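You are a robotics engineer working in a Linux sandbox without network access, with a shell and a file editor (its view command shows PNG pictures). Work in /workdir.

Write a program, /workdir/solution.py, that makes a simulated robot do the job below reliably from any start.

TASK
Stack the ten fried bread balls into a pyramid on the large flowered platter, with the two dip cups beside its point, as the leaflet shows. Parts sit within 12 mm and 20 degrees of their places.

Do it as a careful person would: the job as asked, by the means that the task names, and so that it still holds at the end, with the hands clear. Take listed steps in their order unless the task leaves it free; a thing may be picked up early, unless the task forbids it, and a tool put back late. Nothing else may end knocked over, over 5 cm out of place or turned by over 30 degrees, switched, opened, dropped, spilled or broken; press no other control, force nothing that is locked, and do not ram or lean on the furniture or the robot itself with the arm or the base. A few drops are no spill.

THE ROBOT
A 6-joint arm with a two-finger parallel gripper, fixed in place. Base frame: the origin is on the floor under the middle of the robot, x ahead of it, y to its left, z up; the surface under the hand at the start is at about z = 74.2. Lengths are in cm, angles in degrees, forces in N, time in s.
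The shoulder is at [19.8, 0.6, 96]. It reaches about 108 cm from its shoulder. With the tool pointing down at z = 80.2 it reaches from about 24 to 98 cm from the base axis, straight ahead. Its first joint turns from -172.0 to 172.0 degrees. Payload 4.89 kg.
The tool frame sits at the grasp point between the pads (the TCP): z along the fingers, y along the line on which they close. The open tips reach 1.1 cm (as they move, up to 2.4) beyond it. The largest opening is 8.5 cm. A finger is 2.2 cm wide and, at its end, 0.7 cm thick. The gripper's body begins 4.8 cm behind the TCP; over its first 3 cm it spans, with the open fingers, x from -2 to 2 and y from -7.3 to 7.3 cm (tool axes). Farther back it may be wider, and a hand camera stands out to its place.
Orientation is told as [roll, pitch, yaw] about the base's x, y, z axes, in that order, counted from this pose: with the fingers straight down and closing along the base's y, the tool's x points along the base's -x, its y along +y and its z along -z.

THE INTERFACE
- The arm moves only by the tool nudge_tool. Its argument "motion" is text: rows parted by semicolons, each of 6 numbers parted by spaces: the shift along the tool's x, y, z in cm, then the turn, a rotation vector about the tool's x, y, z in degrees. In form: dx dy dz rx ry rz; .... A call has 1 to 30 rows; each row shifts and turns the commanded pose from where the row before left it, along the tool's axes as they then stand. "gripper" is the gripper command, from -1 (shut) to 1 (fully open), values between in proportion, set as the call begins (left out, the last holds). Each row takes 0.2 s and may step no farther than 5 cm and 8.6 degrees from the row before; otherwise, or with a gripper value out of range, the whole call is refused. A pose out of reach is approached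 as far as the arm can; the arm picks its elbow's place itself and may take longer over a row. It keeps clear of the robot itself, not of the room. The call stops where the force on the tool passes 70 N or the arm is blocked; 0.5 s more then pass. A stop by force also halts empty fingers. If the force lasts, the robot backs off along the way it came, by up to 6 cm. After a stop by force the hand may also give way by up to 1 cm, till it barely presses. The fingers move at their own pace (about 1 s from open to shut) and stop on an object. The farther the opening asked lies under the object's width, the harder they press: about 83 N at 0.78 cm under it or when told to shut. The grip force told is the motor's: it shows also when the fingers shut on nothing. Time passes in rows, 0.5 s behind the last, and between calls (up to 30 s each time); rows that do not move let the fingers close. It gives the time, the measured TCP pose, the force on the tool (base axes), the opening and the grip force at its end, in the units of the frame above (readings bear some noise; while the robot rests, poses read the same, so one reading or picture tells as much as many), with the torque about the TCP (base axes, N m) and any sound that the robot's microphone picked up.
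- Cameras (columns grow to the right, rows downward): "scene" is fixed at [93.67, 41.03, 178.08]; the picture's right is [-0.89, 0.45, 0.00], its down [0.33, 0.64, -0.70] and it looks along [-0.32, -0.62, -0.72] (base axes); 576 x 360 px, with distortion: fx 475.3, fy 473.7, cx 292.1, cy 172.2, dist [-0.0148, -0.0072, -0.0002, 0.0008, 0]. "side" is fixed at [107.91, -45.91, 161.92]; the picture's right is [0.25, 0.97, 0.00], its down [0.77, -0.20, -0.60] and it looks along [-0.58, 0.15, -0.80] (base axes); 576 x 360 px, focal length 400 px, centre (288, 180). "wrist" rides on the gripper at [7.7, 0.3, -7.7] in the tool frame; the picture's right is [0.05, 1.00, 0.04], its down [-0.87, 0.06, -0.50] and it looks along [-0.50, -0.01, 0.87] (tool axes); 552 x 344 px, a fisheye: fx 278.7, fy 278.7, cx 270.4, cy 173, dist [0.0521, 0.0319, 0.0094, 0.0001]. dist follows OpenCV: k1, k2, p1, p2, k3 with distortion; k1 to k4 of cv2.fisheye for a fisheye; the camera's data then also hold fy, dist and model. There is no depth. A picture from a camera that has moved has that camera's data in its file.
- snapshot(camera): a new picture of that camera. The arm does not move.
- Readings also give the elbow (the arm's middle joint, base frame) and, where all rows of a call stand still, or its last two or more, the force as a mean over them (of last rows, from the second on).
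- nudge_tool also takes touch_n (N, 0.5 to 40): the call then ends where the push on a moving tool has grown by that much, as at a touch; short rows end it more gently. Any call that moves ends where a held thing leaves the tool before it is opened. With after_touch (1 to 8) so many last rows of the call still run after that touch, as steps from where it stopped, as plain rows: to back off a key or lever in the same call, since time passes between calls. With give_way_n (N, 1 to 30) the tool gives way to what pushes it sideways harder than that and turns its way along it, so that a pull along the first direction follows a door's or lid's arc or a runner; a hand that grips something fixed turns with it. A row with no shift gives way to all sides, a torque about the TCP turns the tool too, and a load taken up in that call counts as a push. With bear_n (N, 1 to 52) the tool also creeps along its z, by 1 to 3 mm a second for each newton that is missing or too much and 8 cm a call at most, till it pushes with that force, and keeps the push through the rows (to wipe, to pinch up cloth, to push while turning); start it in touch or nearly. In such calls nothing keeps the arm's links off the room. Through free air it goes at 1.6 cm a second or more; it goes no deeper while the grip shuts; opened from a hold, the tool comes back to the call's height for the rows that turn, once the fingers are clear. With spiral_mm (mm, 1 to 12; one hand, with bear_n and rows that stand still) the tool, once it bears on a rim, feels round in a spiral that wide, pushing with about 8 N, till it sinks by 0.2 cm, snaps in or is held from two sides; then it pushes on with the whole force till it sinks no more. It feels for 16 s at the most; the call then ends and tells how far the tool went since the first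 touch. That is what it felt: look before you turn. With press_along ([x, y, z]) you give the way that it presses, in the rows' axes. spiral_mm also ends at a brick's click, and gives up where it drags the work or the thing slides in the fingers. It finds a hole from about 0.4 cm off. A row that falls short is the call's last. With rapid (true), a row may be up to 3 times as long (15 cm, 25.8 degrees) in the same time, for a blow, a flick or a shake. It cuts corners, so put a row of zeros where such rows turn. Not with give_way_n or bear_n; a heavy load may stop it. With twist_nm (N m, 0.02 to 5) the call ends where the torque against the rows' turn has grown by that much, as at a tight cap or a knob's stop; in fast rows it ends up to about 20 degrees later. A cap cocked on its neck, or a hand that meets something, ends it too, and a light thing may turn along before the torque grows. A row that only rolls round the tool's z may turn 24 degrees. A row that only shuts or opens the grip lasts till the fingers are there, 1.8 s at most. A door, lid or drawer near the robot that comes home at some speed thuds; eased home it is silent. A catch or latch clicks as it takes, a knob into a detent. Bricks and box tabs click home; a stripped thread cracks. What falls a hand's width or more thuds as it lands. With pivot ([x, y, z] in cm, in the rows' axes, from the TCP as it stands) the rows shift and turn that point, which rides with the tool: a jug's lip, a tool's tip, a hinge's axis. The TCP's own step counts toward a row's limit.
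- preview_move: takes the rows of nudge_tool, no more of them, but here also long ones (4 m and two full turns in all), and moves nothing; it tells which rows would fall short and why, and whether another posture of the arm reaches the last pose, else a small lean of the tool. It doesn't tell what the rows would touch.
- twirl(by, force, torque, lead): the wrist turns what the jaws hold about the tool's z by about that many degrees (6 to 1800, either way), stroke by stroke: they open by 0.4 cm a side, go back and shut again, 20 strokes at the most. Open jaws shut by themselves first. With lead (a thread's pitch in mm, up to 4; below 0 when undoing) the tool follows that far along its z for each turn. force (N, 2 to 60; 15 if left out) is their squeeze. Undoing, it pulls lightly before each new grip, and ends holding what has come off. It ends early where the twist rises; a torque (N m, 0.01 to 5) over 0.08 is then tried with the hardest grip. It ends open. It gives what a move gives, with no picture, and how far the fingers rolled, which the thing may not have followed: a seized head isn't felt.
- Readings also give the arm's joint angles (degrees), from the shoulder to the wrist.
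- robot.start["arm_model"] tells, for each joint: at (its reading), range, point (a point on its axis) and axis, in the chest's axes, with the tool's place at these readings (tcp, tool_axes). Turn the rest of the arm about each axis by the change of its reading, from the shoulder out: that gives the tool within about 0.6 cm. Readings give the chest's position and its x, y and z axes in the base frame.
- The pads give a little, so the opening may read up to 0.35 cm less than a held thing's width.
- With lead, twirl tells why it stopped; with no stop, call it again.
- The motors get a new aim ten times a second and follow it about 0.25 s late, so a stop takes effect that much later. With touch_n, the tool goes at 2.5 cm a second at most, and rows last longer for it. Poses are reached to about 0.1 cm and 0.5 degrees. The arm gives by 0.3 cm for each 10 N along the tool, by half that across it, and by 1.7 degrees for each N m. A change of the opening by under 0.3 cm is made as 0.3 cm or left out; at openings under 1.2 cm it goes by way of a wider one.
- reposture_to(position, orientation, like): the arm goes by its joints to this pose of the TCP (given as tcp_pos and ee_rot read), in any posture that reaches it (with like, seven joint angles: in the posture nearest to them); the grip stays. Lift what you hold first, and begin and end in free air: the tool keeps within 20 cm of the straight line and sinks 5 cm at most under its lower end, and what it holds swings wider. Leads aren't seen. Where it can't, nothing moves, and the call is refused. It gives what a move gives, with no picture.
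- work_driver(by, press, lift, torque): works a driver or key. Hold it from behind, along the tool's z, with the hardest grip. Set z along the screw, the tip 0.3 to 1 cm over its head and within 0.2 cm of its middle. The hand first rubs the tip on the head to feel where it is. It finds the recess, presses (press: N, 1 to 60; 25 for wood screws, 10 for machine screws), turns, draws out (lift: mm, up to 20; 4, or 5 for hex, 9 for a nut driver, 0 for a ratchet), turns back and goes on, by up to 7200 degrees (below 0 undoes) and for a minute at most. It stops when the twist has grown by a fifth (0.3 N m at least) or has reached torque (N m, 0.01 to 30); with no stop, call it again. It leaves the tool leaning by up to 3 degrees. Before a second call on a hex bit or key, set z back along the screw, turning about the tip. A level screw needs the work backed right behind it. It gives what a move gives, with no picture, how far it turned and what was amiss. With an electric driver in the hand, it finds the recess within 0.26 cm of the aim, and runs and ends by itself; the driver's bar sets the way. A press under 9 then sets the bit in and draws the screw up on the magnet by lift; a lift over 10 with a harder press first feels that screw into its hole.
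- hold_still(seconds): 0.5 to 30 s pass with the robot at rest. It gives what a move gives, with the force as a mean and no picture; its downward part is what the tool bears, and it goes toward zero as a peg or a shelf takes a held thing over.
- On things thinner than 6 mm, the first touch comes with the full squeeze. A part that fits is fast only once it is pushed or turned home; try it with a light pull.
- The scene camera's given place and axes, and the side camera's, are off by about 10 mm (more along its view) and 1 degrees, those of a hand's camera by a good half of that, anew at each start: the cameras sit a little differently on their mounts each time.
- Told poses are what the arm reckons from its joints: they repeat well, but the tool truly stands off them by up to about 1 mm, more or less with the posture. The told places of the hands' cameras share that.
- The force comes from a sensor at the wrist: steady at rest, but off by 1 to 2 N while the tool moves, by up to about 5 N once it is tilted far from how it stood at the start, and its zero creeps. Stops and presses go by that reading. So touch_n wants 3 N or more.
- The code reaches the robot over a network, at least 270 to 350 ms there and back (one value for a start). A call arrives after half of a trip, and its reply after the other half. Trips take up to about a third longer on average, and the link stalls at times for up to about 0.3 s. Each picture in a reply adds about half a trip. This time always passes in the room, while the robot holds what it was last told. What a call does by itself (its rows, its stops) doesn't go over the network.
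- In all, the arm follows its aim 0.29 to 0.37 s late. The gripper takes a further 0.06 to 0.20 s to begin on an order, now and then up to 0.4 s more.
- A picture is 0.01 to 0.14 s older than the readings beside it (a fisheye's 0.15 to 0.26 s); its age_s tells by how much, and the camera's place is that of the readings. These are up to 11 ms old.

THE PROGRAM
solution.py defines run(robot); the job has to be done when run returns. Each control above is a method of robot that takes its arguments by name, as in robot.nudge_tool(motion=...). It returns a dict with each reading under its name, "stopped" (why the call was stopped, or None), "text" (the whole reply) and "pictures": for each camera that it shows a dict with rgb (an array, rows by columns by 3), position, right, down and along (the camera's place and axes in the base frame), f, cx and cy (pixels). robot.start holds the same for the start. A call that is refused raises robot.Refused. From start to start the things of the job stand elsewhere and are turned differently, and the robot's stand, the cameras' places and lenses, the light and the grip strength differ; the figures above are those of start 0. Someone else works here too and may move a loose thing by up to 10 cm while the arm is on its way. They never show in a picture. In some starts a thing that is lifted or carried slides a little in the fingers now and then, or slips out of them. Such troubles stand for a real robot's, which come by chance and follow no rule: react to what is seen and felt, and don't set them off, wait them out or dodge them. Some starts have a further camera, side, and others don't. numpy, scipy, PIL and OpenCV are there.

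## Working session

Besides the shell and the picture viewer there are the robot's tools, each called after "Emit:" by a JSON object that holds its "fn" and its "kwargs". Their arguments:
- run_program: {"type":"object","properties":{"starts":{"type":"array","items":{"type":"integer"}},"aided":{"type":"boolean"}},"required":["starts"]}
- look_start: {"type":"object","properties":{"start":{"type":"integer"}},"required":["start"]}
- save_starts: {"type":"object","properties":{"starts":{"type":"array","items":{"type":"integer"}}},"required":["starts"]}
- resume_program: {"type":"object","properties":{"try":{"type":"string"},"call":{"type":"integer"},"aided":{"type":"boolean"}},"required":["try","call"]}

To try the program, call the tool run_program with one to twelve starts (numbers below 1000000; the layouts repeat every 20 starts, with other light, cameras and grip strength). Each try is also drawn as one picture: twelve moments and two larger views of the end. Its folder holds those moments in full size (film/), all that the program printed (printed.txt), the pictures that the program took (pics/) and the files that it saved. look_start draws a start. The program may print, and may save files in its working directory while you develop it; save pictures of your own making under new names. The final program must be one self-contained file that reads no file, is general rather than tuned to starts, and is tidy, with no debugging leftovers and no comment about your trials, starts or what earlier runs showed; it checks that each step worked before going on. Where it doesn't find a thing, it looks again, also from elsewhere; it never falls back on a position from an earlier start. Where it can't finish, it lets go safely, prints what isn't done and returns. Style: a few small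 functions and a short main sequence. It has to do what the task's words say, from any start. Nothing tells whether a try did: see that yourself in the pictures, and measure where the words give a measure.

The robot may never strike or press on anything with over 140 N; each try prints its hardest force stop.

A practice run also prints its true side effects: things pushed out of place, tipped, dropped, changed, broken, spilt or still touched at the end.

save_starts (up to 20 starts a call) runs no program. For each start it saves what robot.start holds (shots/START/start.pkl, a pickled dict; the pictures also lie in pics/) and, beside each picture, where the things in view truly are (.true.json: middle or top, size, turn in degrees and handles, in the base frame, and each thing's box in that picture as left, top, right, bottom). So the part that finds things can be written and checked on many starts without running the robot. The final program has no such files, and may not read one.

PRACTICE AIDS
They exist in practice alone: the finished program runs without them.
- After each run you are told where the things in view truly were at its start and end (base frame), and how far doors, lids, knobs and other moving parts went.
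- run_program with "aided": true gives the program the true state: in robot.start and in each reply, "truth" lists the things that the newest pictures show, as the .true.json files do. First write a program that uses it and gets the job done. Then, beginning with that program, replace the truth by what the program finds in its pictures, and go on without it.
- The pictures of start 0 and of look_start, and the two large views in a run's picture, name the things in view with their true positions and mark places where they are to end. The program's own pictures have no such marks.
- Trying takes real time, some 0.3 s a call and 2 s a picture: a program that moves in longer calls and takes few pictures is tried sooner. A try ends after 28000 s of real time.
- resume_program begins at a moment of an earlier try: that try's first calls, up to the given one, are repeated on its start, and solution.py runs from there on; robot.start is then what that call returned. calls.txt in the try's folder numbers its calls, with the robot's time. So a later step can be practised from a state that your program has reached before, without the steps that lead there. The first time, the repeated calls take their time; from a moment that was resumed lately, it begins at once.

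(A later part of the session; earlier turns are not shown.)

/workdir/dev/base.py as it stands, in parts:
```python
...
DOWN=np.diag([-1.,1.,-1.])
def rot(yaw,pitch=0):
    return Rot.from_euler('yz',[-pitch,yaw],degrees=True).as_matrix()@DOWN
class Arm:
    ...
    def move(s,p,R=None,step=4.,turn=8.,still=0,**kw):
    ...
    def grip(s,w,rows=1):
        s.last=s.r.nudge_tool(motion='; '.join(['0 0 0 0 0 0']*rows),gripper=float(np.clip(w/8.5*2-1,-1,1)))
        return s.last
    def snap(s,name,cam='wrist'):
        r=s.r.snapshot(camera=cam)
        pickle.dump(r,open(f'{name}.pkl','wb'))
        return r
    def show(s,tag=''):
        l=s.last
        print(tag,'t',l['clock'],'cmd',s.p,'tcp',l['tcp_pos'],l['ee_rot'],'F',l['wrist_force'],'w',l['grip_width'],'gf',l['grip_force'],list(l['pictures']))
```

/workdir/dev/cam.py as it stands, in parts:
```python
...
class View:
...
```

View /workdir/dev/z.png

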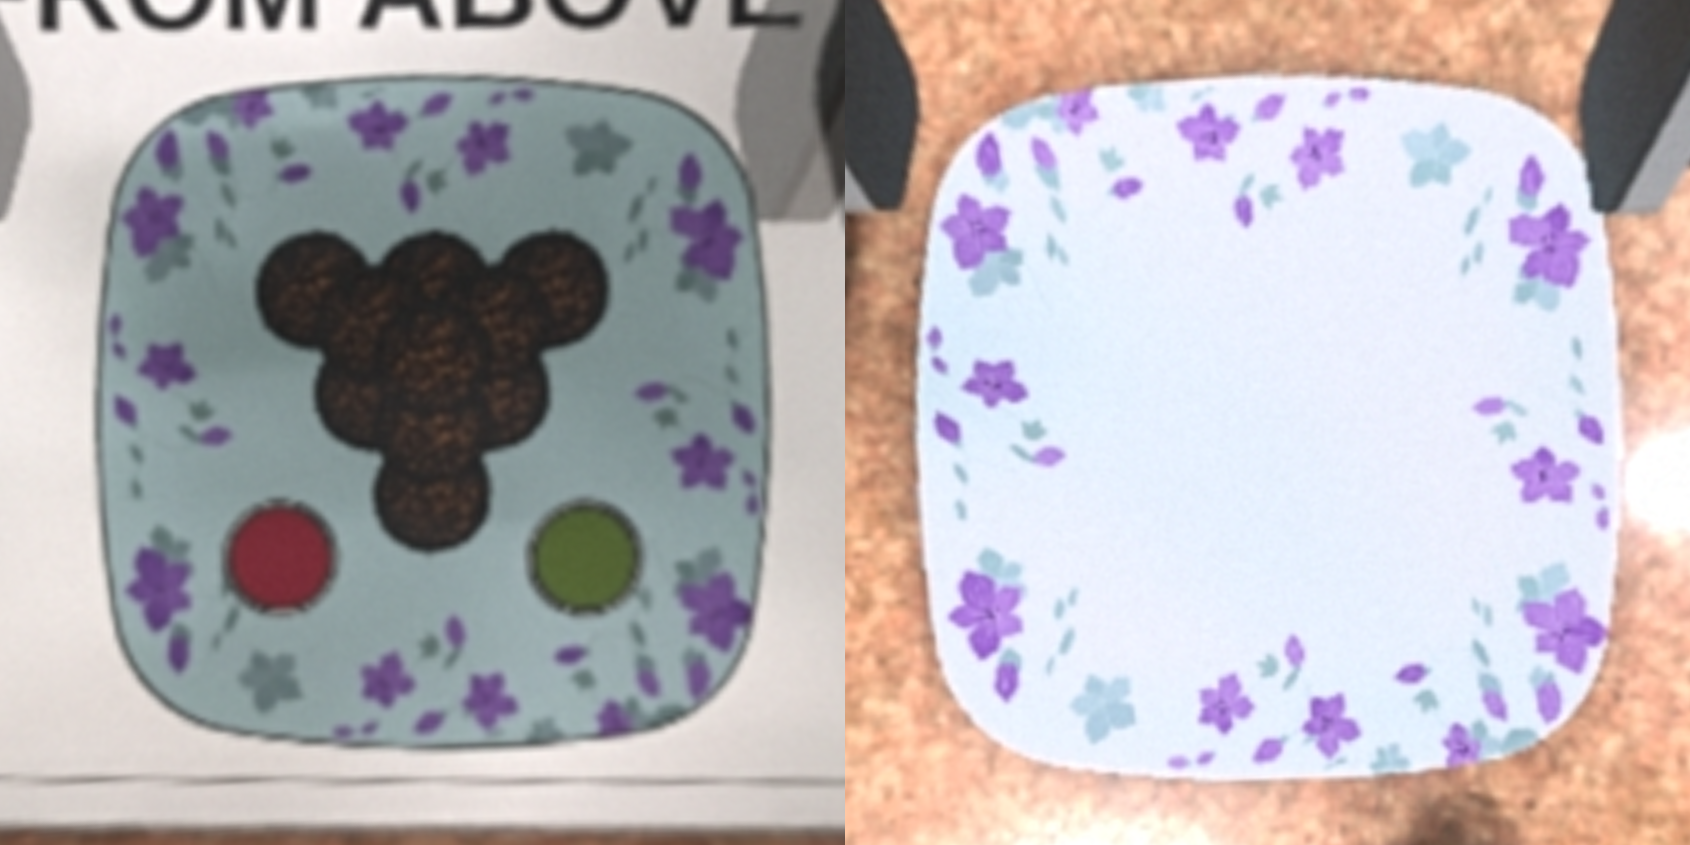

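```bash
cd /workdir
cat dev/base.py > solution.py; cat >> solution.py <<'E'
def run(robot):
    a=Arm(robot)
    T=robot.start['truth']
    T=T['things'] if isinstance(T,dict) else T
    print(T[:2],[t['name'] for t in T])
    balls=sorted([t for t in T if 'ball' in t['name']],key=lambda t:t['centre'][1])[:5]
    for w in (7,6,5.5,5,4.5,4,3.5,4.2,4.6,5.2):
        a.grip(w,3); a.show('free %.2f'%w)
    R=rot(-60)
    for i,(b,sq) in enumerate(zip(balls,(0.0,0.1,0.2,0.3,0.5))):
        c=np.array(b['centre']); D=b['size'][0]
        print('ball',c,D,sq)
        a.move(c+[0,0,8],R,still=2,gripper=(D+1.6)/4.25-1); a.show('above')
        a.snap(f'above{i}')
        a.move(c+[0,0,1.2],R,step=2,still=2); a.show('down')
        a.grip(D+.5,2); a.show('near')
        a.grip(D-sq,4); a.show('shut')
        a.move(c+[0,0,3.0],R,step=1,still=3); a.show('lift')
        r=a.snap(f'held{i}')
        tt=r['truth']; tt=tt['things'] if isinstance(tt,dict) else tt
        print(min(tt,key=lambda t:np.linalg.norm(np.array(t['centre'])-c)))
        a.move(c+[0,0,1.25],R,step=1,still=3); a.show('back')
        a.grip(D+1.2,3); a.show('open')
        a.move(c+[0,0,8],R)
E
```

```text
(no output)
```

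Emit:
{"fn": "run_program", "kwargs": {"starts": [0], "aided": true}}

```text
start 0: the program ran to its end; ended at 103 s after 60 calls; force stops 0; side effects: none; picture: runs/004_start0/film.png
truly, at the start (base frame, cm): fried bread ball middle [21.5, -69.4, 76.7], turned -47.0 degrees; fried bread ball middle [79.8, -28.5, 76.7], turned -14.0 degrees; fried bread ball middle [31.0, -70.2, 76.7], turned -89.0 degrees; fried bread ball middle [84.8, -22.7, 76.7], turned -7.0 degrees; fried bread ball middle [35.8, -61.9, 76.7], turned 168.0 degrees; fried bread ball middle [79.0, -14.2, 76.7], turned -71.0 degrees; fried bread ball middle [29.8, -57.8, 76.7], turned -63.0 degrees; fried bread ball middle [70.1, -18.8, 76.7], turned 21.0 degrees; fried bread ball middle [24.1, -62.3, 76.7], turned -80.0 degrees; fried bread ball middle [71.5, -27.0, 76.7], turned 34.0 degrees; tomato sauce cup middle [58.6, -16.9, 75.6], turned 107.0 degrees; mint chutney cup middle [24.1, -44.0, 75.6], turned 115.0 degrees; steel draining plate middle [29.4, -64.9, 74.9], turned 24.0 degrees; large flowered platter middle [50.2, -43.4, 75.1], turned 163.0 degrees
truly, at the end (base frame, cm): fried bread ball middle [21.5, -69.3, 76.7], turned -47.0 degrees; fried bread ball middle [79.8, -28.5, 76.7], turned -14.0 degrees; fried bread ball middle [31.0, -70.2, 76.7], turned -90.0 degrees; fried bread ball middle [84.8, -22.7, 76.7], turned -7.0 degrees; fried bread ball middle [35.8, -61.9, 76.7], turned 171.0 degrees; fried bread ball middle [79.0, -14.2, 76.7], turned -71.0 degrees; fried bread ball middle [29.8, -57.8, 76.7], turned -62.0 degrees; fried bread ball middle [70.1, -18.8, 76.7], turned 21.0 degrees; fried bread ball middle [24.1, -62.3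, 76.7], turned -80.0 degrees; fried bread ball middle [71.5, -27.0, 76.7], turned 34.0 degrees; tomato sauce cup middle [58.6, -16.9, 75.6], turned 107.0 degrees; mint chutney cup middle [24.1, -44.0, 75.6], turned 115.0 degrees; steel draining plate middle [29.4, -64.9, 74.9], turned 24.0 degrees; large flowered platter middle [50.2, -43.4, 75.1], turned 163.0 degrees; platter leaflet middle [71.9, -64.9, 87.4], turned -154.0 degrees
 t 63.2 cmd [ 24.1 -62.3  79.7] tcp [24.09, -62.32, 79.65] [-0.2, 0.1, -60.0] F [0.4, 0.0, -0.5] w 3.96 gf 2.8 []
{'name': 'fried bread ball', 'centre': [24.1, -62.3, 78.4], 'size': [4.3, 4.3, 4.2], 'yaw': -80.0, 'tilt': 0, 'foot_top_z': [76.3, 80.5]}
back t 65.7 cmd [ 24.1  -62.3   77.95] tcp [24.1, -62.34, 77.93] [-0.2, 0.1, -60.0] F [0.5, -0.3, 0.0] w 3.96 gf 2.6 []
open t 67.8 cmd [ 24.1  -62.3   77.95] tcp [24.1, -62.34, 77.94] [-0.2, 0.1, -60.0] F [0.7, -0.4, -0.6] w 5.53 gf 0.0 []
ball [ 35.8 -61.9  76.7] 4.3 0.3
above t 71.3 cmd [ 35.8 -61.9  84.7] tcp [35.8, -61.9, 84.67] [-0.2, 0.1, -60.0] F [0.6, -0.2, 0.1] w 5.92 gf 0.1 []
down t 74.1 cmd [ 35.8 -61.9  77.9] tcp [35.78, -61.92, 77.86] [-0.2, 0.1, -60.0] F [0.3, -0.6, -0.2] w 5.92 gf 0.1 []
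near t 75.7 cmd [ 35.8 -61.9  77.9] tcp [35.78, -61.92, 77.86] [-0.2, 0.1, -60.0] F [0.3, -0.5, -0.4] w 4.84 gf 0.1 []
shut t 78.0 cmd [ 35.8 -61.9  77.9] tcp [35.78, -61.93, 77.92] [-0.2, 0.0, -60.0] F [0.4, -0.4, 1.3] w 4.08 gf 2.2 []
lift t 80.0 cmd [ 35.8 -61.9  79.7] tcp [35.76, -61.93, 79.69] [-0.2, 0.1, -60.0] F [0.6, 0.0, -1.6] w 4.08 gf 2.2 []
{'name': 'fried bread ball', 'centre': [35.8, -61.9, 78.3], 'size': [4.3, 4.3, 4.2], 'yaw': 171.0, 'tilt': 0, 'foot_top_z': [76.2, 80.4]}
back t 82.7 cmd [ 35.8  -61.9   77.95] tcp [35.8, -61.96, 78.02] [-0.2, 0.0, -60.0] F [0.9, -0.5, 2.2] w 4.08 gf 1.3 []
open t 84.7 cmd [ 35.8  -61.9   77.95] tcp [35.79, -61.94, 77.92] [-0.2, 0.0, -60.0] F [0.6, -0.8, -0.6] w 5.56 gf 0.0 []
ball [ 29.8 -57.8  76.7] 4.3 0.5
above t 88.0 cmd [ 29.8 -57.8  84.7] tcp [29.79, -57.82, 84.65] [-0.2, 0.0, -60.0] F [0.4, 0.0, -0.4] w 5.95 gf 0.1 []
down t 90.8 cmd [ 29.8 -57.8  77.9] tcp [29.81, -57.83, 77.85] [-0.2, 0.0, -60.0] F [0.8, 0.5, 0.3] w 5.95 gf 0.1 []
near t 92.6 cmd [ 29.8 -57.8  77.9] tcp [29.81, -57.83, 77.86] [-0.2, 0.0, -60.0] F [0.8, 0.6, 0.2] w 4.84 gf 0.0 []
shut t 94.8 cmd [ 29.8 -57.8  77.9] tcp [29.81, -57.81, 77.91] [-0.1, 0.0, -60.0] F [0.7, 0.4, 1.0] w 3.72 gf 4.9 []
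lift t 96.8 cmd [ 29.8 -57.8  79.7] tcp [29.78, -57.8, 79.67] [-0.2, 0.0, -60.0] F [0.6, 0.0, -1.1] w 3.72 gf 4.1 []
{'name': 'fried bread ball', 'centre': [29.8, -57.8, 78.4], 'size': [4.3, 4.3, 4.2], 'yaw': -62.0, 'tilt': 0, 'foot_top_z': [76.3, 80.5]}
back t 99.4 cmd [ 29.8  -57.8   77.95] tcp [29.79, -57.82, 77.93] [-0.1, 0.0, -60.0] F [0.6, -0.2, -0.1] w 3.72 gf 3.9 []
open t 101.5 cmd [ 29.8  -57.8   77.95] tcp [29.79, -57.82, 77.93] [-0.1, 0.0, -60.0] F [0.6, -0.3, -0.3] w 5.56 gf 0.1 []
```

```bash
cd /workdir && grep -E "^(free|ball|shut|lift|\{)" runs/004_start0/printed.txt | sed -E 's/cmd \[[^]]*\] //; s/\x27name.*ball\x27, //' | cut -c1-150; python3 - <<'E'
import pickle,cv2,numpy as np
from PIL import Image
L=lambda n:pickle.load(open(f'runs/004_start0/{n}.pkl','rb'))['pictures']['wrist']['rgb']
ims=[L(n) for n in ['above0','above3','held2','held4']]
Image.fromarray(np.vstack([np.hstack(ims[i*2:i*2+2]) for i in range(2)])).save('dev/z.jpg',quality=88)
E
```

```text
free 7.00 t 1.7 tcp [22.03, -58.71, 101.14] [0.0, 0.0, 0.0] F [-0.1, 0.2, 0.0] w 7.05 gf 0.0 []
free 6.00 t 3.8 tcp [22.03, -58.71, 101.14] [0.0, 0.0, 0.0] F [-0.1, 0.0, -0.1] w 6.04 gf 0.1 []
free 5.50 t 5.6 tcp [22.03, -58.71, 101.14] [0.0, 0.0, 0.0] F [-0.1, 0.0, 0.1] w 5.53 gf 0.0 []
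free 5.00 t 7.5 tcp [22.03, -58.71, 101.14] [0.0, 0.0, 0.0] F [0.1, 0.0, 0.1] w 5.04 gf 0.1 []
free 4.50 t 9.3 tcp [22.03, -58.71, 101.14] [0.0, 0.0, 0.0] F [-0.1, 0.0, 0.1] w 4.52 gf 0.0 []
free 4.00 t 11.2 tcp [22.03, -58.71, 101.14] [0.0, 0.0, 0.0] F [-0.1, 0.1, 0.0] w 4.04 gf 0.0 []
free 3.50 t 13.0 tcp [22.03, -58.71, 101.14] [0.0, 0.0, 0.0] F [0.0, 0.1, 0.2] w 3.52 gf 0.0 []
free 4.20 t 14.9 tcp [22.03, -58.71, 101.14] [0.0, 0.0, 0.0] F [-0.1, 0.0, 0.2] w 4.24 gf 0.0 []
free 4.60 t 16.5 tcp [22.03, -58.71, 101.14] [0.0, 0.0, 0.0] F [-0.2, 0.2, 0.2] w 4.64 gf 0.0 []
free 5.20 t 18.3 tcp [22.03, -58.71, 101.14] [0.0, 0.0, 0.0] F [-0.2, 0.1, 0.1] w 5.24 gf 0.1 []
ball [ 31.  -70.2  76.7] 4.3 0.0
shut t 27.9 tcp [30.99, -70.21, 77.83] [-0.2, 0.1, -60.0] F [0.9, -0.5, -0.2] w 4.32 gf 0.0 []
lift t 30.0 tcp [30.99, -70.19, 79.64] [-0.2, 0.1, -60.0] F [1.1, -0.3, -0.8] w 4.32 gf 0.1 []
{'centre': [31.0, -70.2, 76.7], 'size': [4.3, 4.3, 4.2], 'yaw': -90.0, 'tilt': 0, 'foot_top_z': [74.6, 78.8]}
ball [ 21.5 -69.4  76.7] 4.3 0.1
shut t 44.8 tcp [21.52, -69.44, 77.87] [-0.2, 0.1, -60.0] F [0.6, -0.4, -0.1] w 4.28 gf 0.7 []
lift t 46.8 tcp [21.54, -69.41, 79.6] [-0.2, 0.1, -60.0] F [0.2, 0.0, -1.7] w 4.24 gf 0.4 []
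{'centre': [21.5, -69.4, 78.4], 'size': [4.3, 4.3, 4.2], 'yaw': -47.0, 'tilt': 0, 'foot_top_z': [76.3, 80.5]}
ball [ 24.1 -62.3  76.7] 4.3 0.2
shut t 61.2 tcp [24.12, -62.33, 77.94] [-0.2, 0.1, -60.0] F [0.0, -0.1, 0.7] w 4.0 gf 2.7 []
lift t 63.2 tcp [24.09, -62.32, 79.65] [-0.2, 0.1, -60.0] F [0.4, 0.0, -0.5] w 3.96 gf 2.8 []
{'centre': [24.1, -62.3, 78.4], 'size': [4.3, 4.3, 4.2], 'yaw': -80.0, 'tilt': 0, 'foot_top_z': [76.3, 80.5]}
ball [ 35.8 -61.9  76.7] 4.3 0.3
shut t 78.0 tcp [35.78, -61.93, 77.92] [-0.2, 0.0, -60.0] F [0.4, -0.4, 1.3] w 4.08 gf 2.2 []
lift t 80.0 tcp [35.76, -61.93, 79.69] [-0.2, 0.1, -60.0] F [0.6, 0.0, -1.6] w 4.08 gf 2.2 []
{'centre': [35.8, -61.9, 78.3], 'size': [4.3, 4.3, 4.2], 'yaw': 171.0, 'tilt': 0, 'foot_top_z': [76.2, 80.4]}
ball [ 29.8 -57.8  76.7] 4.3 0.5
shut t 94.8 tcp [29.81, -57.81, 77.91] [-0.1, 0.0, -60.0] F [0.7, 0.4, 1.0] w 3.72 gf 4.9 []
lift t 96.8 tcp [29.78, -57.8, 79.67] [-0.2, 0.0, -60.0] F [0.6, 0.0, -1.1] w 3.72 gf 4.1 []
{'centre': [29.8, -57.8, 78.4], 'size': [4.3, 4.3, 4.2], 'yaw': -62.0, 'tilt': 0, 'foot_top_z': [76.3, 80.5]}
```

View /workdir/dev/z.jpg

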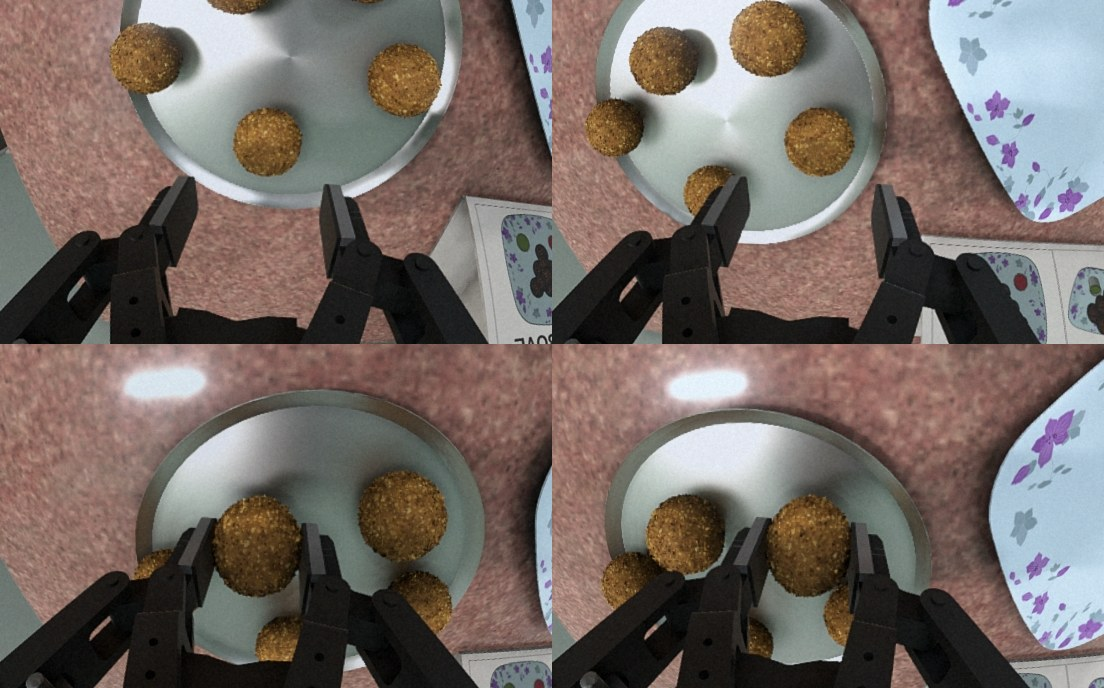

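Emit:
{"fn": "save_starts", "kwargs": {"starts": [20,21,22,23,24,25,26,27,28,29,30,31,32,33,34,35,36,37,38,39]}}

```text
shots/20: start.pkl, pics/000_scene.true.json, pics/000_wrist.true.json, pics/000_side.true.json
shots/21: start.pkl, pics/000_scene.true.json, pics/000_wrist.true.json, pics/000_side.true.json
shots/22: start.pkl, pics/000_scene.true.json, pics/000_wrist.true.json, pics/000_side.true.json
shots/23: start.pkl, pics/000_scene.true.json, pics/000_wrist.true.json, pics/000_side.true.json
shots/24: start.pkl, pics/000_scene.true.json, pics/000_wrist.true.json, pics/000_side.true.json
shots/25: start.pkl, pics/000_scene.true.json, pics/000_wrist.true.json, pics/000_side.true.json
shots/26: start.pkl, pics/000_scene.true.json, pics/000_wrist.true.json, pics/000_side.true.json
shots/27: start.pkl, pics/000_scene.true.json, pics/000_wrist.true.json, pics/000_side.true.json
shots/28: start.pkl, pics/000_scene.true.json, pics/000_wrist.true.json, pics/000_side.true.json
shots/29: start.pkl, pics/000_scene.true.json, pics/000_wrist.true.json, pics/000_side.true.json
shots/30: start.pkl, pics/000_scene.true.json, pics/000_wrist.true.json, pics/000_side.true.json
shots/31: start.pkl, pics/000_scene.true.json, pics/000_wrist.true.json, pics/000_side.true.json
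shots/32: start.pkl, pics/000_scene.true.json, pics/000_wrist.true.json, pics/000_side.true.json
shots/33: start.pkl, pics/000_scene.true.json, pics/000_wrist.true.json, pics/000_side.true.json
shots/34: start.pkl, pics/000_scene.true.json, pics/000_wrist.true.json, pics/000_side.true.json
shots/35: start.pkl, pics/000_scene.true.json, pics/000_wrist.true.json, pics/000_side.true.json
shots/36: start.pkl, pics/000_scene.true.json, pics/000_wrist.true.json, pics/000_side.true.json
shots/37: start.pkl, pics/000_scene.true.json, pics/000_wrist.true.json, pics/000_side.true.json
shots/38: start.pkl, pics/000_scene.true.json, pics/000_wrist.true.json, pics/000_side.true.json
shots/39: start.pkl, pics/000_scene.true.json, pics/000_wrist.true.json, pics/000_side.true.json
```

```bash
cd /workdir
python3 - <<'E'
import sys;sys.path.insert(0,'dev')
from cam import *
import json
a=np.array(Image.open('dev/leaf_rect.png')).astype(np.float32)
p=(np.minimum(a[...,0],a[...,2])-a[...,1])/(a[...,1]+20)
m=((p>0.12)&(a[...,2]>a[...,0])).astype(np.uint8)
n,l,st,ce=cv2.connectedComponentsWithStats(m)
for i in range(1,n):
    if st[i,4]>150: print(np.array([(ce[i,0]-433)/670,(411-ce[i,1])/670,np.sqrt(st[i,4]/np.pi)/670]))
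# colours in the wrist pictures
for s in range(40):
    d=pickle.load(open(f'shots/{s}/start.pkl','rb'));v=View(d['pictures']['wrist'])
    th=json.load(open(f'shots/{s}/pics/000_wrist.true.json'))['things']
    im=cv2.medianBlur(v.rgb,7).astype(float)
    def col(nm):
        o=[im[(t['box'][1]+t['box'][3])//2,(t['box'][0]+t['box'][2])//2] for t in th if nm in t['name'] and t['box'][0]>0 and t['box'][1]>0 and t['box'][2]<552 and t['box'][3]<344]
        return np.median(o,0) if o else np.full(3,np.nan)
    f=lambda c:'%3.0f %3.0f %3.0f (%5.2f %5.2f)'%(*c,np.log((c[0]+5)/(c[1]+5)),np.log((c[1]+5)/(c[2]+5)))
    px=im.reshape(-1,3); cm=px[(px[:,0]>px[:,2]*1.2)&(px[:,0]>80)]
    print(s,'ball',f(col('ball')),'top',f(np.median(cm,0)),'red',f(col('tomato')),'grn',f(col('mint')))
E
```

```text
[-0.27   0.456  0.023]
[0.005 0.458 0.012]
[-0.083  0.426  0.03 ]
[0.075 0.396 0.032]
[-0.397  0.389  0.016]
[-0.323  0.397  0.012]
[0.383 0.356 0.015]
[-0.205  0.356  0.011]
[-0.034  0.322  0.012]
[-0.419  0.285  0.038]
[0.41  0.257 0.045]
[-0.398  0.068  0.03 ]
[0.326 0.03  0.011]
[-0.46   0.001  0.012]
[ 0.463 -0.011  0.011]
[-0.325 -0.037  0.011]
[ 0.402 -0.078  0.034]
[-0.409 -0.263  0.044]
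[ 0.423 -0.298  0.045]
[ 0.033 -0.329  0.012]
[-0.381 -0.361  0.015]
[ 0.204 -0.364  0.011]
[-0.07  -0.402  0.031]
[ 0.396 -0.4    0.017]
[ 0.321 -0.405  0.012]
[ 0.083 -0.431  0.032]
[ 0.269 -0.463  0.021]
[-0.007 -0.464  0.012]Traceback (most recent call last):
  File "<stdin>", line 20, in <module>
  File "<stdin>", line 16, in col
KeyError: 'box'
```

```bash
cd /workdir && python3 - <<'E'
import sys;sys.path.insert(0,'dev')
from cam import *
import json
for s in range(40):
    d=pickle.load(open(f'shots/{s}/start.pkl','rb'));v=View(d['pictures']['wrist'])
    th=[t for t in json.load(open(f'shots/{s}/pics/000_wrist.true.json'))['things'] if 'box' in t]
    im=cv2.medianBlur(v.rgb,7).astype(float)
    def col(nm):
        o=[im[(t['box'][1]+t['box'][3])//2,(t['box'][0]+t['box'][2])//2] for t in th if nm in t['name'] and t['box'][0]>0 and t['box'][1]>0 and t['box'][2]<552 and t['box'][3]<344]
        return np.median(o,0) if o else None
    f=lambda c:'-' if c is None else '%3.0f %3.0f %3.0f (%4.2f %4.2f)'%(*c,np.log((c[0]+5)/(c[1]+5)),np.log((c[1]+5)/(c[2]+5)))
    px=im.reshape(-1,3); cm=px[(px[:,0]>px[:,2]*1.2)&(px[:,0]>80)]
    print(s,'ball',f(col('ball')),'top',f(np.median(cm,0)),'red',f(col('tomato')),'grn',f(col('mint')),len(d['pictures']))
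E
```

```text
0 ball 185 135  70 (0.31 0.62) top 171 130 116 (0.27 0.11) red - grn 119 158  68 (-0.27 0.80) 3
1 ball 133  88  59 (0.39 0.37) top 172 129 125 (0.28 0.03) red 148  66  73 (0.77 -0.09) grn 131 140  98 (-0.06 0.34) 3
2 ball 146 115  62 (0.23 0.58) top 189 151 140 (0.22 0.07) red 196  55  67 (1.21 -0.18) grn - 3
3 ball 137  92  42 (0.38 0.74) top 144  98  78 (0.37 0.22) red - grn  73 100  38 (-0.30 0.89) 3
4 ball 178 127  63 (0.33 0.66) top 166 136 105 (0.19 0.25) red 164  64  67 (0.90 -0.04) grn - 3
5 ball 168 111  57 (0.40 0.63) top 196 164 113 (0.17 0.36) red - grn 134 174  66 (-0.25 0.92) 3
6 ball 183 117  42 (0.43 0.95) top 203 137 126 (0.38 0.08) red 223  86  82 (0.92 0.04) grn 140 167  81 (-0.17 0.69) 3
7 ball 210 157  87 (0.28 0.57) top 230 172 138 (0.28 0.21) red 194 123 104 (0.44 0.16) grn 144 185  91 (-0.24 0.68) 3
8 ball 132  93  58 (0.34 0.45) top 125  98  81 (0.23 0.18) red 141  58  45 (0.84 0.23) grn - 3
9 ball 209 129  76 (0.47 0.50) top 158 124 106 (0.23 0.15) red - grn 125 150  70 (-0.18 0.73) 3
10 ball 185 137  46 (0.29 1.01) top 196 166 111 (0.16 0.39) red 178  67  69 (0.93 -0.03) grn 127 162  79 (-0.24 0.69) 3
11 ball 215 150  66 (0.35 0.79) top 248 185 132 (0.29 0.33) red 203  71  68 (1.01 0.04) grn 145 133  94 (0.08 0.33) 3
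12 ball 191 136  80 (0.33 0.50) top 177 149 112 (0.17 0.27) red 180  83  51 (0.74 0.45) grn - 3
13 ball 154  96  42 (0.45 0.78) top 162 107  82 (0.40 0.25) red 171  62  44 (0.97 0.31) grn 107 132  60 (-0.20 0.75) 3
14 ball 206 154  89 (0.28 0.53) top 206 146 130 (0.33 0.11) red 183  70  48 (0.92 0.35) grn  99 124  76 (-0.22 0.47) 3
15 ball 206 136  34 (0.40 1.30) top 180 114 100 (0.44 0.13) red 160  75  61 (0.72 0.19) grn 105 136  58 (-0.25 0.81) 3
16 ball 104  80  37 (0.25 0.70) top 132 106 100 (0.21 0.06) red 117  40  42 (1.00 -0.04) grn - 3
17 ball 150 110  56 (0.29 0.64) top 175 129 100 (0.30 0.24) red - grn 121 153  59 (-0.23 0.90) 3
18 ball 132  89  16 (0.38 1.50) top 133 114  62 (0.15 0.57) red 172  44  39 (1.28 0.11) grn - 3
19 ball 184 125  76 (0.37 0.47) top 184 151 130 (0.19 0.14) red 186  51  55 (1.23 -0.07) grn 106 122  69 (-0.13 0.54) 3
20 ball 168 128  78 (0.26 0.48) top 156 147 110 (0.06 0.28) red 172  79  46 (0.75 0.50) grn - 3
21 ball 212 137  65 (0.42 0.71) top 211 158 116 (0.28 0.30) red - grn 120 147  62 (-0.20 0.82) 3
22 ball 132  85  53 (0.42 0.44) top 132 101  83 (0.26 0.19) red 159  40  53 (1.29 -0.25) grn - 3
23 ball 131  95  48 (0.31 0.63) top 161 127  84 (0.23 0.39) red - grn  96 133  59 (-0.31 0.77) 3
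24 ball 218 133  62 (0.48 0.72) top 157 107  84 (0.37 0.23) red 210  65  69 (1.12 -0.06) grn - 3
25 ball 170 112  32 (0.41 1.13) top 146 114  62 (0.24 0.57) red - grn 111 149  48 (-0.28 1.07) 3
26 ball 198 125  55 (0.45 0.77) top 206 163 135 (0.23 0.18) red 231  84  76 (0.98 0.09) grn 168 185 118 (-0.09 0.43) 3
27 ball 184 115  48 (0.45 0.82) top 150 118  82 (0.23 0.35) red 205  47  30 (1.40 0.40) grn - 3
28 ball 130  98  23 (0.27 1.30) top 158 142  86 (0.10 0.48) red 147  61  25 (0.83 0.79) grn - 3
29 ball 123  87  27 (0.33 1.06) top 146 139  85 (0.05 0.47) red - grn - 3
30 ball 120  84  40 (0.34 0.68) top 189 134 117 (0.33 0.13) red 150  50  51 (1.04 -0.02) grn 104 138  54 (-0.27 0.89) 3
31 ball 150  98  48 (0.41 0.67) top 201 145 100 (0.32 0.36) red 178  63  27 (0.99 0.75) grn 105 147  53 (-0.32 0.96) 3
32 ball 130  87  22 (0.38 1.23) top 136 105  80 (0.25 0.26) red 144  43  38 (1.13 0.11) grn - 3
33 ball 153 108  45 (0.34 0.82) top 144 107  93 (0.29 0.13) red - grn  85 115  48 (-0.29 0.82) 3
34 ball 173 133  60 (0.25 0.75) top 208 157 127 (0.27 0.20) red 210  68  66 (1.08 0.03) grn - 3
35 ball 159  96  42 (0.48 0.76) top 170 119  79 (0.34 0.39) red 196  57  25 (1.18 0.73) grn - 3
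36 ball 224 156  60 (0.35 0.92) top 170 136  89 (0.22 0.41) red 209  71  69 (1.04 0.03) grn - 3
37 ball 182 123  75 (0.38 0.47) top 163 123  99 (0.27 0.21) red 194  69  45 (0.99 0.39) grn 135 122  89 (0.10 0.30) 3
38 ball 173 118  78 (0.37 0.39) top 138 108  93 (0.24 0.14) red - grn 108 136  80 (-0.22 0.51) 3
39 ball 131  98  40 (0.27 0.83) top 159 135 124 (0.16 0.08) red - grn 111 159  86 (-0.35 0.59) 3
```

```bash
cd /workdir && cat > dev/plat.py <<'E'
from scipy.optimize import minimize
from scipy.ndimage import map_coordinates
# Purple marks on the platter's border as the leaflet draws them: x, y, radius in platter widths.
FLOWERS=np.array([[-.270,.459,.023],[.005,.461,.012],[-.083,.429,.031],[.075,.399,.032],[-.397,.392,.016],[-.323,.400,.012],
[.383,.359,.015],[-.205,.359,.011],[-.034,.325,.012],[-.419,.288,.038],[.410,.260,.045],[-.398,.071,.030],
[.326,.033,.011],[-.460,.004,.012],[.463,-.008,.011],[-.325,-.034,.011],[.402,-.075,.034],[-.409,-.260,.044],
[.423,-.295,.046],[.033,-.326,.012],[-.381,-.358,.015],[.204,-.361,.011],[-.070,-.399,.031],[.396,-.397,.017],
[.321,-.402,.012],[.083,-.428,.032],[.269,-.460,.021],[-.007,-.461,.012]])
def purple(rgb):
    a=cv2.GaussianBlur(rgb.astype(np.float32),(0,0),.7)
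    return np.clip((np.minimum(a[...,0],a[...,2])*.7+.3*a[...,2]-a[...,1])/(a.mean(2)+40),0,.3)
def drawn(g,blur):
    d2=((g[...,None,:]-FLOWERS[:,:2])**2).sum(-1)
    s2=FLOWERS[:,2]**2/2+blur**2*2
    return np.minimum((np.exp(-d2/s2)*FLOWERS[:,2]**2/s2).sum(-1),1)
def turn2(a):
    c,s=np.cos(np.radians(a)),np.sin(np.radians(a)); return np.array([[c,-s],[s,c]])
def search_platter(v,z):
    xs,ys=np.arange(0,120,.5),np.arange(-95,95,.5)
    P=np.stack(np.broadcast_arrays(xs[:,None],ys[None],z),-1)
    m=v.px(P).astype(np.float32)
    top=cv2.GaussianBlur(cv2.remap(purple(v.rgb),m[...,0],m[...,1],cv2.INTER_LINEAR),(0,0),1.2)
    top+=np.random.default_rng(0).normal(0,.005,top.shape).astype(np.float32)
    g=np.stack(np.meshgrid(*[np.arange(-32,33)*.5]*2,indexing='ij'),-1)
    best=(-1,)
    for W in (25,27,29):
        for yaw in range(0,180,8):
            t=drawn(g@turn2(yaw)/W,.025).astype(np.float32)
            _,sc,_,(j,i)=cv2.minMaxLoc(cv2.matchTemplate(top,t,cv2.TM_CCOEFF_NORMED))
            best=max(best,(sc,xs[i]+16,ys[j]+16,yaw,W))
    return best
G=np.stack(np.meshgrid(*[np.arange(-.5,.5,.008)]*2),-1).reshape(-1,2)
RHO=(np.abs(2*G)**4).sum(1)**.25
G,RHO=G[(RHO>.6)&(RHO<.97)],RHO[(RHO>.6)&(RHO<.97)]
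MARK=(np.linalg.norm(G[:,None]-FLOWERS[:,:2],axis=2)-FLOWERS[:,2]).min(1)
MARK=1/(1+np.exp(MARK/.005))
def fit_platter(v,z,x0):
    pm=cv2.GaussianBlur(purple(v.rgb),(0,0),1.)
    def cost(x):
        P=np.c_[x[:2]+x[3]*G@turn2(x[2]).T,z+x[3]*.05*np.clip((RHO-.72)/.28,0,1)]
        uv=v.px(P); s=map_coordinates(pm,uv.T[::-1],order=1)
        return -np.corrcoef(s,MARK)[0,1]
    x0=np.array(x0,float)
    r=minimize(cost,x0,method='Nelder-Mead',options=dict(initial_simplex=x0+np.r_[np.zeros((1,4)),np.diag([.5,.5,3,.8])],xatol=.01,fatol=1e-4))
    return -r.fun,r.x
E
python3 - <<'E'
import sys,time;sys.path.insert(0,'dev')
from cam import *
import json
exec(open('dev/plat.py').read())
np.set_printoptions(precision=1)
for s in range(40):
    d=pickle.load(open(f'shots/{s}/start.pkl','rb'));v=View(d['pictures']['scene'])
    th=sum([json.load(open(f'shots/{s}/pics/000_{c}.true.json'))['things'] for c in d['pictures']],[])
    t=[t for t in th if 'flowered' in t['name']][:1]
    t0=time.time();b=search_platter(v,75.3);t1=time.time()
    bear=np.degrees(np.arctan2(b[2],b[1]))
    yaw=(b[3]-bear+90+90)%180-90+bear-90
    sc,x=fit_platter(v,74.6,[b[1],b[2],yaw,b[4]]); sc2,x2=fit_platter(v,74.6,x+[0,0,180,0])
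    print(s,'%.2f'%b[0],'%.2f %.2f'%(sc,sc2),x,'rel %.0f'%(x[2]+90-bear),[(q['centre'],q['yaw'],q['size'][0]) for q in t],'%.1f %.1f'%(t1-t0,time.time()-t1))
E
```

```text
0 0.72 0.83 0.82 [  49.1  -42.8 -197.7   26.2] rel -66 [([50.2, -43.4, 75.1], 163.0, 26.3)] 0.4 0.3
1 0.78 0.91 0.88 [  56.5   -8.1 -109.7   25.5] rel -12 [] 0.4 0.3
2 0.84 0.90 0.88 [  45.5  -40.4 -150.1   27. ] rel -18 [([45.6, -42.0, 75.5], -150.0, 27.1)] 0.3 0.3
3 0.81 0.88 0.85 [  52.7  -36.1 -114.2   30. ] rel 10 [] 0.3 0.3
4 0.87 0.91 0.90 [  53.7  -13.3 -131.5   27.4] rel -27 [([57.0, -11.6, 74.6], -131.0, 28.2)] 0.3 0.3
5 0.86 0.90 0.89 [  58.4  -27.  -141.6   27.2] rel -27 [] 0.3 0.3
6 0.90 0.92 0.90 [  67.2  -30.9 -140.5   28.4] rel -26 [([67.4, -32.7, 75.3], -140.0, 28.7)] 0.3 0.3
7 0.83 0.91 0.89 [  56.8  -34.6 -149.8   25.3] rel -28 [([57.2, -34.4, 74.3], -150.0, 25.1)] 0.3 0.3
8 0.63 0.88 0.86 [  58.8  -28.4 -167.7   27.8] rel -52 [([60.0, -27.0, 74.2], -168.0, 27.4)] 0.3 0.3
9 0.75 0.87 0.85 [  59.5  -37.7 -154.7   26. ] rel -32 [] 0.3 0.3
10 0.90 0.90 0.89 [  60.6  -13.7 -124.8   24.7] rel -22 [([62.1, -12.9, 74.6], -126.0, 24.8)] 0.3 0.3
11 0.85 0.92 0.89 [  78.9   -9.5 -162.3   27.6] rel -65 [] 0.3 0.3
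12 0.67 0.82 0.84 [  58.1  -35.  -159.8   26.3] rel -38 [] 0.3 0.3
13 0.88 0.92 0.90 [  62.2  -21.  -131.2   29.3] rel -23 [([62.0, -17.7, 75.8], -131.0, 29.0)] 0.3 0.3
14 0.68 0.81 0.78 [  74.1  -20.2 -126.4   26.5] rel -21 [] 0.3 0.3
15 0.84 0.91 0.89 [  62.8  -19.1 -142.1   29.1] rel -35 [([62.5, -19.3, 75.4], -142.0, 28.5)] 0.4 0.3
16 0.71 0.86 0.86 [  57.4  -39.2 -152.7   26.7] rel -28 [] 0.3 0.3
17 0.65 0.84 0.81 [  62.3  -16.2 -118.8   26.1] rel -14 [([62.8, -15.4, 74.9], -119.0, 25.5)] 0.3 0.3
18 0.84 0.91 0.89 [  53.3  -35.5 -133.6   27.5] rel -10 [([52.6, -35.2, 74.0], -134.0, 27.5)] 0.3 0.3
19 0.83 0.94 0.91 [  69.9  -22.6 -115.9   28.8] rel -8 [] 0.3 0.3
20 0.85 0.87 0.86 [  49.9  -44.2 -197.9   27.1] rel -67 [([50.2, -43.3, 75.1], 163.0, 26.3)] 0.3 0.3
21 0.86 0.90 0.89 [  57.3   -5.5 -109.5   25.6] rel -14 [([57.9, -7.1, 74.5], -109.0, 25.2)] 0.3 0.3
22 0.88 0.91 0.90 [  45.4  -42.8 -149.4   27.5] rel -16 [] 0.3 0.3
23 0.84 0.90 0.88 [  51.7  -35.9 -113.4   29.4] rel 12 [] 0.3 0.3
24 0.82 0.87 0.87 [  54.1  -11.8 -130.3   27.4] rel -28 [([57.0, -11.5, 74.6], -131.0, 28.2)] 0.3 0.3
25 0.86 0.89 0.87 [  60.7  -24.8 -140.7   28.3] rel -28 [([58.5, -26.6, 74.7], -141.0, 27.8)] 0.3 0.3
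26 0.83 0.91 0.91 [  70.   -33.5 -141.    30.1] rel -25 [] 0.3 0.3
27 0.80 0.88 0.87 [  58.5  -35.4 -150.2   25.6] rel -29 [([57.2, -34.4, 74.3], -150.0, 25.1)] 0.3 0.3
28 0.64 0.80 0.77 [  64.   -21.1 -168.6   25.9] rel -60 [([60.0, -27.0, 74.2], -168.0, 27.4)] 0.3 0.3
29 0.86 0.87 0.85 [  57.4  -38.4 -155.1   26.6] rel -31 [([58.5, -37.8, 75.5], -155.0, 26.5)] 0.3 0.3
30 0.68 0.88 0.85 [  62.4  -13.4 -127.4   24.4] rel -26 [([62.1, -12.9, 74.6], -126.0, 24.8)] 0.3 0.3
31 0.83 0.91 0.91 [  77.6   -9.8 -162.5   27.3] rel -65 [([78.6, -9.6, 74.7], -163.0, 27.4)] 0.4 0.3
32 0.77 0.90 0.89 [  62.3  -32.5 -159.3   27. ] rel -42 [] 0.3 0.3
33 0.88 0.92 0.90 [  60.9  -18.2 -130.9   29.1] rel -24 [] 0.4 0.3
34 0.72 0.89 0.87 [  74.7  -21.9 -127.5   26.9] rel -21 [] 0.4 0.3
35 0.87 0.93 0.91 [  63.4  -18.9 -141.4   28.2] rel -35 [] 0.4 0.3
36 0.71 0.87 0.84 [  54.3  -37.6 -153.6   26. ] rel -29 [([54.5, -38.6, 75.2], -153.0, 26.2)] 0.3 0.3
37 0.70 0.88 0.85 [  64.6  -15.4 -119.2   25.1] rel -16 [([62.8, -15.4, 74.9], -119.0, 25.5)] 0.4 0.3
38 0.78 0.82 0.79 [  53.2  -33.4 -133.2   26.7] rel -11 [] 0.3 0.3
39 0.77 0.89 0.90 [  72.2  -18.9 -115.2   30.3] rel -10 [([70.3, -21.7, 75.6], -116.0, 28.8)] 0.3 0.3
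```

```bash
cd /workdir
(cat dev/base.py; grep -v "^from PIL" dev/cam.py; cat dev/plat.py; cat <<'E'
np.set_printoptions(precision=2)
def run(robot):
    a=Arm(robot)
    tr=lambda r:(r['truth']['things'] if isinstance(r['truth'],dict) else r['truth'])
    T=tr(robot.start)
    balls=[np.array(t['centre']) for t in T if 'ball' in t['name']]
    cups={t['name'][:4]:t for t in T if 'cup' in t['name']}
    D=[t['size'][0] for t in T if 'ball' in t['name']][0]
    zb=balls[0][2]; table=cups['mint']['foot_top_z'][0]
    b=search_platter(View(robot.start['pictures']['scene']),75.3)
    bear=np.degrees(np.arctan2(b[2],b[1])); yaw=(b[3]-bear+180)%180-180+bear
    w=robot.start['pictures']['wrist']; camt=DOWN@(w['position']-np.array(robot.start['tcp_pos'])); al=DOWN@w['along']; dn=DOWN@w['down']
    sight=np.array([-.26,0,.966])
    def look(c,d,yw,pt,name):
        R=rot(yw,pt); a.move(np.array(c)-R@(camt+d*sight),R,still=2); return a.snap(name)
    a.move([a.p[0],a.p[1],108])
    pc=np.array([b[1],b[2],75.])
    R=rot(bear); a.move(np.r_[(pc-R@(camt+30*sight))[:2],108],R)
    for k,db in enumerate((28,0,-28)):
        look(np.r_[turn2(db)@pc[:2],75],42,bear+db,0,f'survey{k}')
    near=min(balls,key=lambda p:np.hypot(*p[:2])); c=np.mean([p for p in balls if np.linalg.norm(p-near)<20],0); cb=np.degrees(np.arctan2(c[1],c[0]))
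    for k,(d,y,p) in enumerate([(26,-70,0),(22,-30,-15),(24,0,20),(30,35,-10),(22,70,5)]):
        look(c,d,cb+y,p,f'cal{k}')
    r=look(pc,32,bear,-8,'platter')
    sc,x=fit_platter(View(r['pictures']['wrist']),table+.4,[b[1],b[2],yaw,b[4]]); print('platter',sc,x)
    for t in T+tr(r):
        if 'flowered' in t['name']: x=np.array([*t['centre'][:2],t['yaw'],t['size'][0]]); print('true',x)
    s=D+.2; h=np.sqrt(D*D-s*s/3)*.975; q=s/np.sqrt(3)
    P=lambda rr,an,z:np.r_[x[:2]+turn2(x[2])@(np.array([0,.0807*x[3]])+turn2(an)@[rr,0]),z]
    slots=[(q,90,0),(q,210,0),(q,330,0),(2*q,30,0),(2*q,150,0),(2*q,270,0),(q,30,1),(q,150,1),(q,270,1),(0,90,2)]
    balls.sort(key=lambda p:np.hypot(*p[:2]))
    def nearest(r,p,nm='ball'):
        t=min([t for t in tr(r) if nm in t['name']],key=lambda t:np.linalg.norm(np.array(t['centre'])-p)); return np.array(t['centre']),t['tilt']
    def mf(): return a.last.get('mean force')
    G=np.array([0,0,1.3])
    for i,(rr,an,lv) in enumerate(slots):
        c=balls[i]; cb=np.degrees(np.arctan2(c[1],c[0])); oth=balls[i+1:]
        def clear(y):
            f=turn2(y)@[0,D/2+1.2]
            return min([np.linalg.norm(c[:2]+sg*f-o[:2]) for o in oth for sg in(1,-1)]+[4.8])-abs(y-cb)*.002
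        y=max(np.arange(cb-80,cb+81,5),key=clear); R=rot(y)
        zc=zb+D+1.5+1.3+h*min(lv,1)
        a.move(np.r_[c[:2],max(zc,a.p[2])],R,gripper=(D+1.6)/4.25-1)
        a.move(c+[0,0,6],R,still=2); r=a.snap(f'above{i}'); c2,_=nearest(r,c)
        if np.linalg.norm(c2-c)>.3: print('MOVED',c,c2); c=c2; a.move(c+[0,0,6])
        a.move(c+G,R,step=1.5); a.grip(D-.4,3)
        a.snap(f'grip{i}')
        a.move(np.r_[c[:2],zc],step=2)
        p=P(rr,an,zb+lv*h); y=(x[2]+an-bear+90)%180-90+bear; R=rot(y)
        a.move(np.r_[p[:2],zc],R,step=3,turn=7,still=2); a.snap(f'high{i}')
        a.move(p+G+[0,0,1.],step=1.5,still=4); r=a.snap(f'hover{i}'); hb,_=nearest(r,a.p)
        print(i,'inhand',hb-a.p+G,'w',a.last['grip_width'],a.last['grip_force'],'err',np.array(a.last['tcp_pos'])-a.p)
        f0=mf()[2]; fs=[]
        for dz in np.arange(.45,-.5,-.15):
            a.move(p+G+[0,0,dz],still=4); fs.append(round(mf()[2]-f0,2))
            if fs[-1]>1.1: break
        print('   dz %.2f'%dz,fs,a.last['tcp_pos'][2]-a.p[2])
        a.grip(D+.5,2); a.move(np.r_[p[:2],p[2]+8],step=1.5,still=2); r=a.snap(f'after{i}'); e,tl=nearest(r,p); print('   placed',e-p,tl)
        if i in (5,8,9):
            a.move(np.r_[p[:2],zb+17]); r=look(P(0,0,zb),27,bear,0,f'check{i}')
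            print('   all',[np.round(nearest(r,P(*k[:2],zb+k[2]*h))[0]-P(*k[:2],zb+k[2]*h),1).tolist() for k in slots[:i+1]])
    for nm,sx in (('mint',1),('toma',-1)):
        t=cups[nm]; c=np.array(t['centre']); c[2]=t['foot_top_z'][1]; cb=np.degrees(np.arctan2(c[1],c[0]))
        a.move(np.r_[c[:2],zb+16],rot(cb),gripper=.7,still=2); a.snap('cuphigh'+nm); a.move(c+[0,0,5],still=2); r=a.snap('cupabove'+nm)
        c[:2]=nearest(r,c,nm)[0][:2]; a.move(c+[0,0,5])
        a.move(c+[0,0,.3],step=1.5)
        for wd in ((.1,-.25) if sx>0 else (-.1,)):
            a.grip(t['size'][0]+wd,3); print('cup',t['size'],wd,a.last['grip_width'],a.last['grip_force'])
        a.snap('cupgrip'+nm)
        a.move(np.r_[c[:2],zb+15],step=2)
        p=np.r_[x[:2]+turn2(x[2])@[.227*sx*x[3],-.219*x[3]],c[2]+.3]
        a.move(np.r_[p[:2],zb+15],rot((x[2]+90+50*sx-bear+180)%360-180+bear),step=3,turn=7); a.move(p+[0,0,1.5],step=2,still=4); r=a.snap('cuphover'+nm); print('inhand',nearest(r,p,nm),a.p)
        f0=mf()[2]; fs=[]
        for dz in np.arange(.9,0,-.15):
            a.move(p+[0,0,dz],still=4); fs.append(round(mf()[2]-f0,2))
            if fs[-1]>1.1: break
        print('   dz %.2f'%dz,fs)
        a.grip(D+1,2); a.move(np.r_[p[:2],p[2]+6],step=2,still=2); r=a.snap('cupafter'+nm); print('   placed',nearest(r,p,nm),p)
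        a.move(np.r_[p[:2],zb+17])
    for k,y in enumerate((-50,0,50)): r=look(P(0,0,zb),30,bear+y,0,f'end{k}')
    robot.hold_still(seconds=20); r=a.snap('end3')
    print('   all',[np.round(nearest(r,P(*k[:2],zb+k[2]*h))[0]-P(*k[:2],zb+k[2]*h),1).tolist() for k in slots])
E
) > solution.py; cp solution.py dev/aided_build.py
```

```text
(no output)
```

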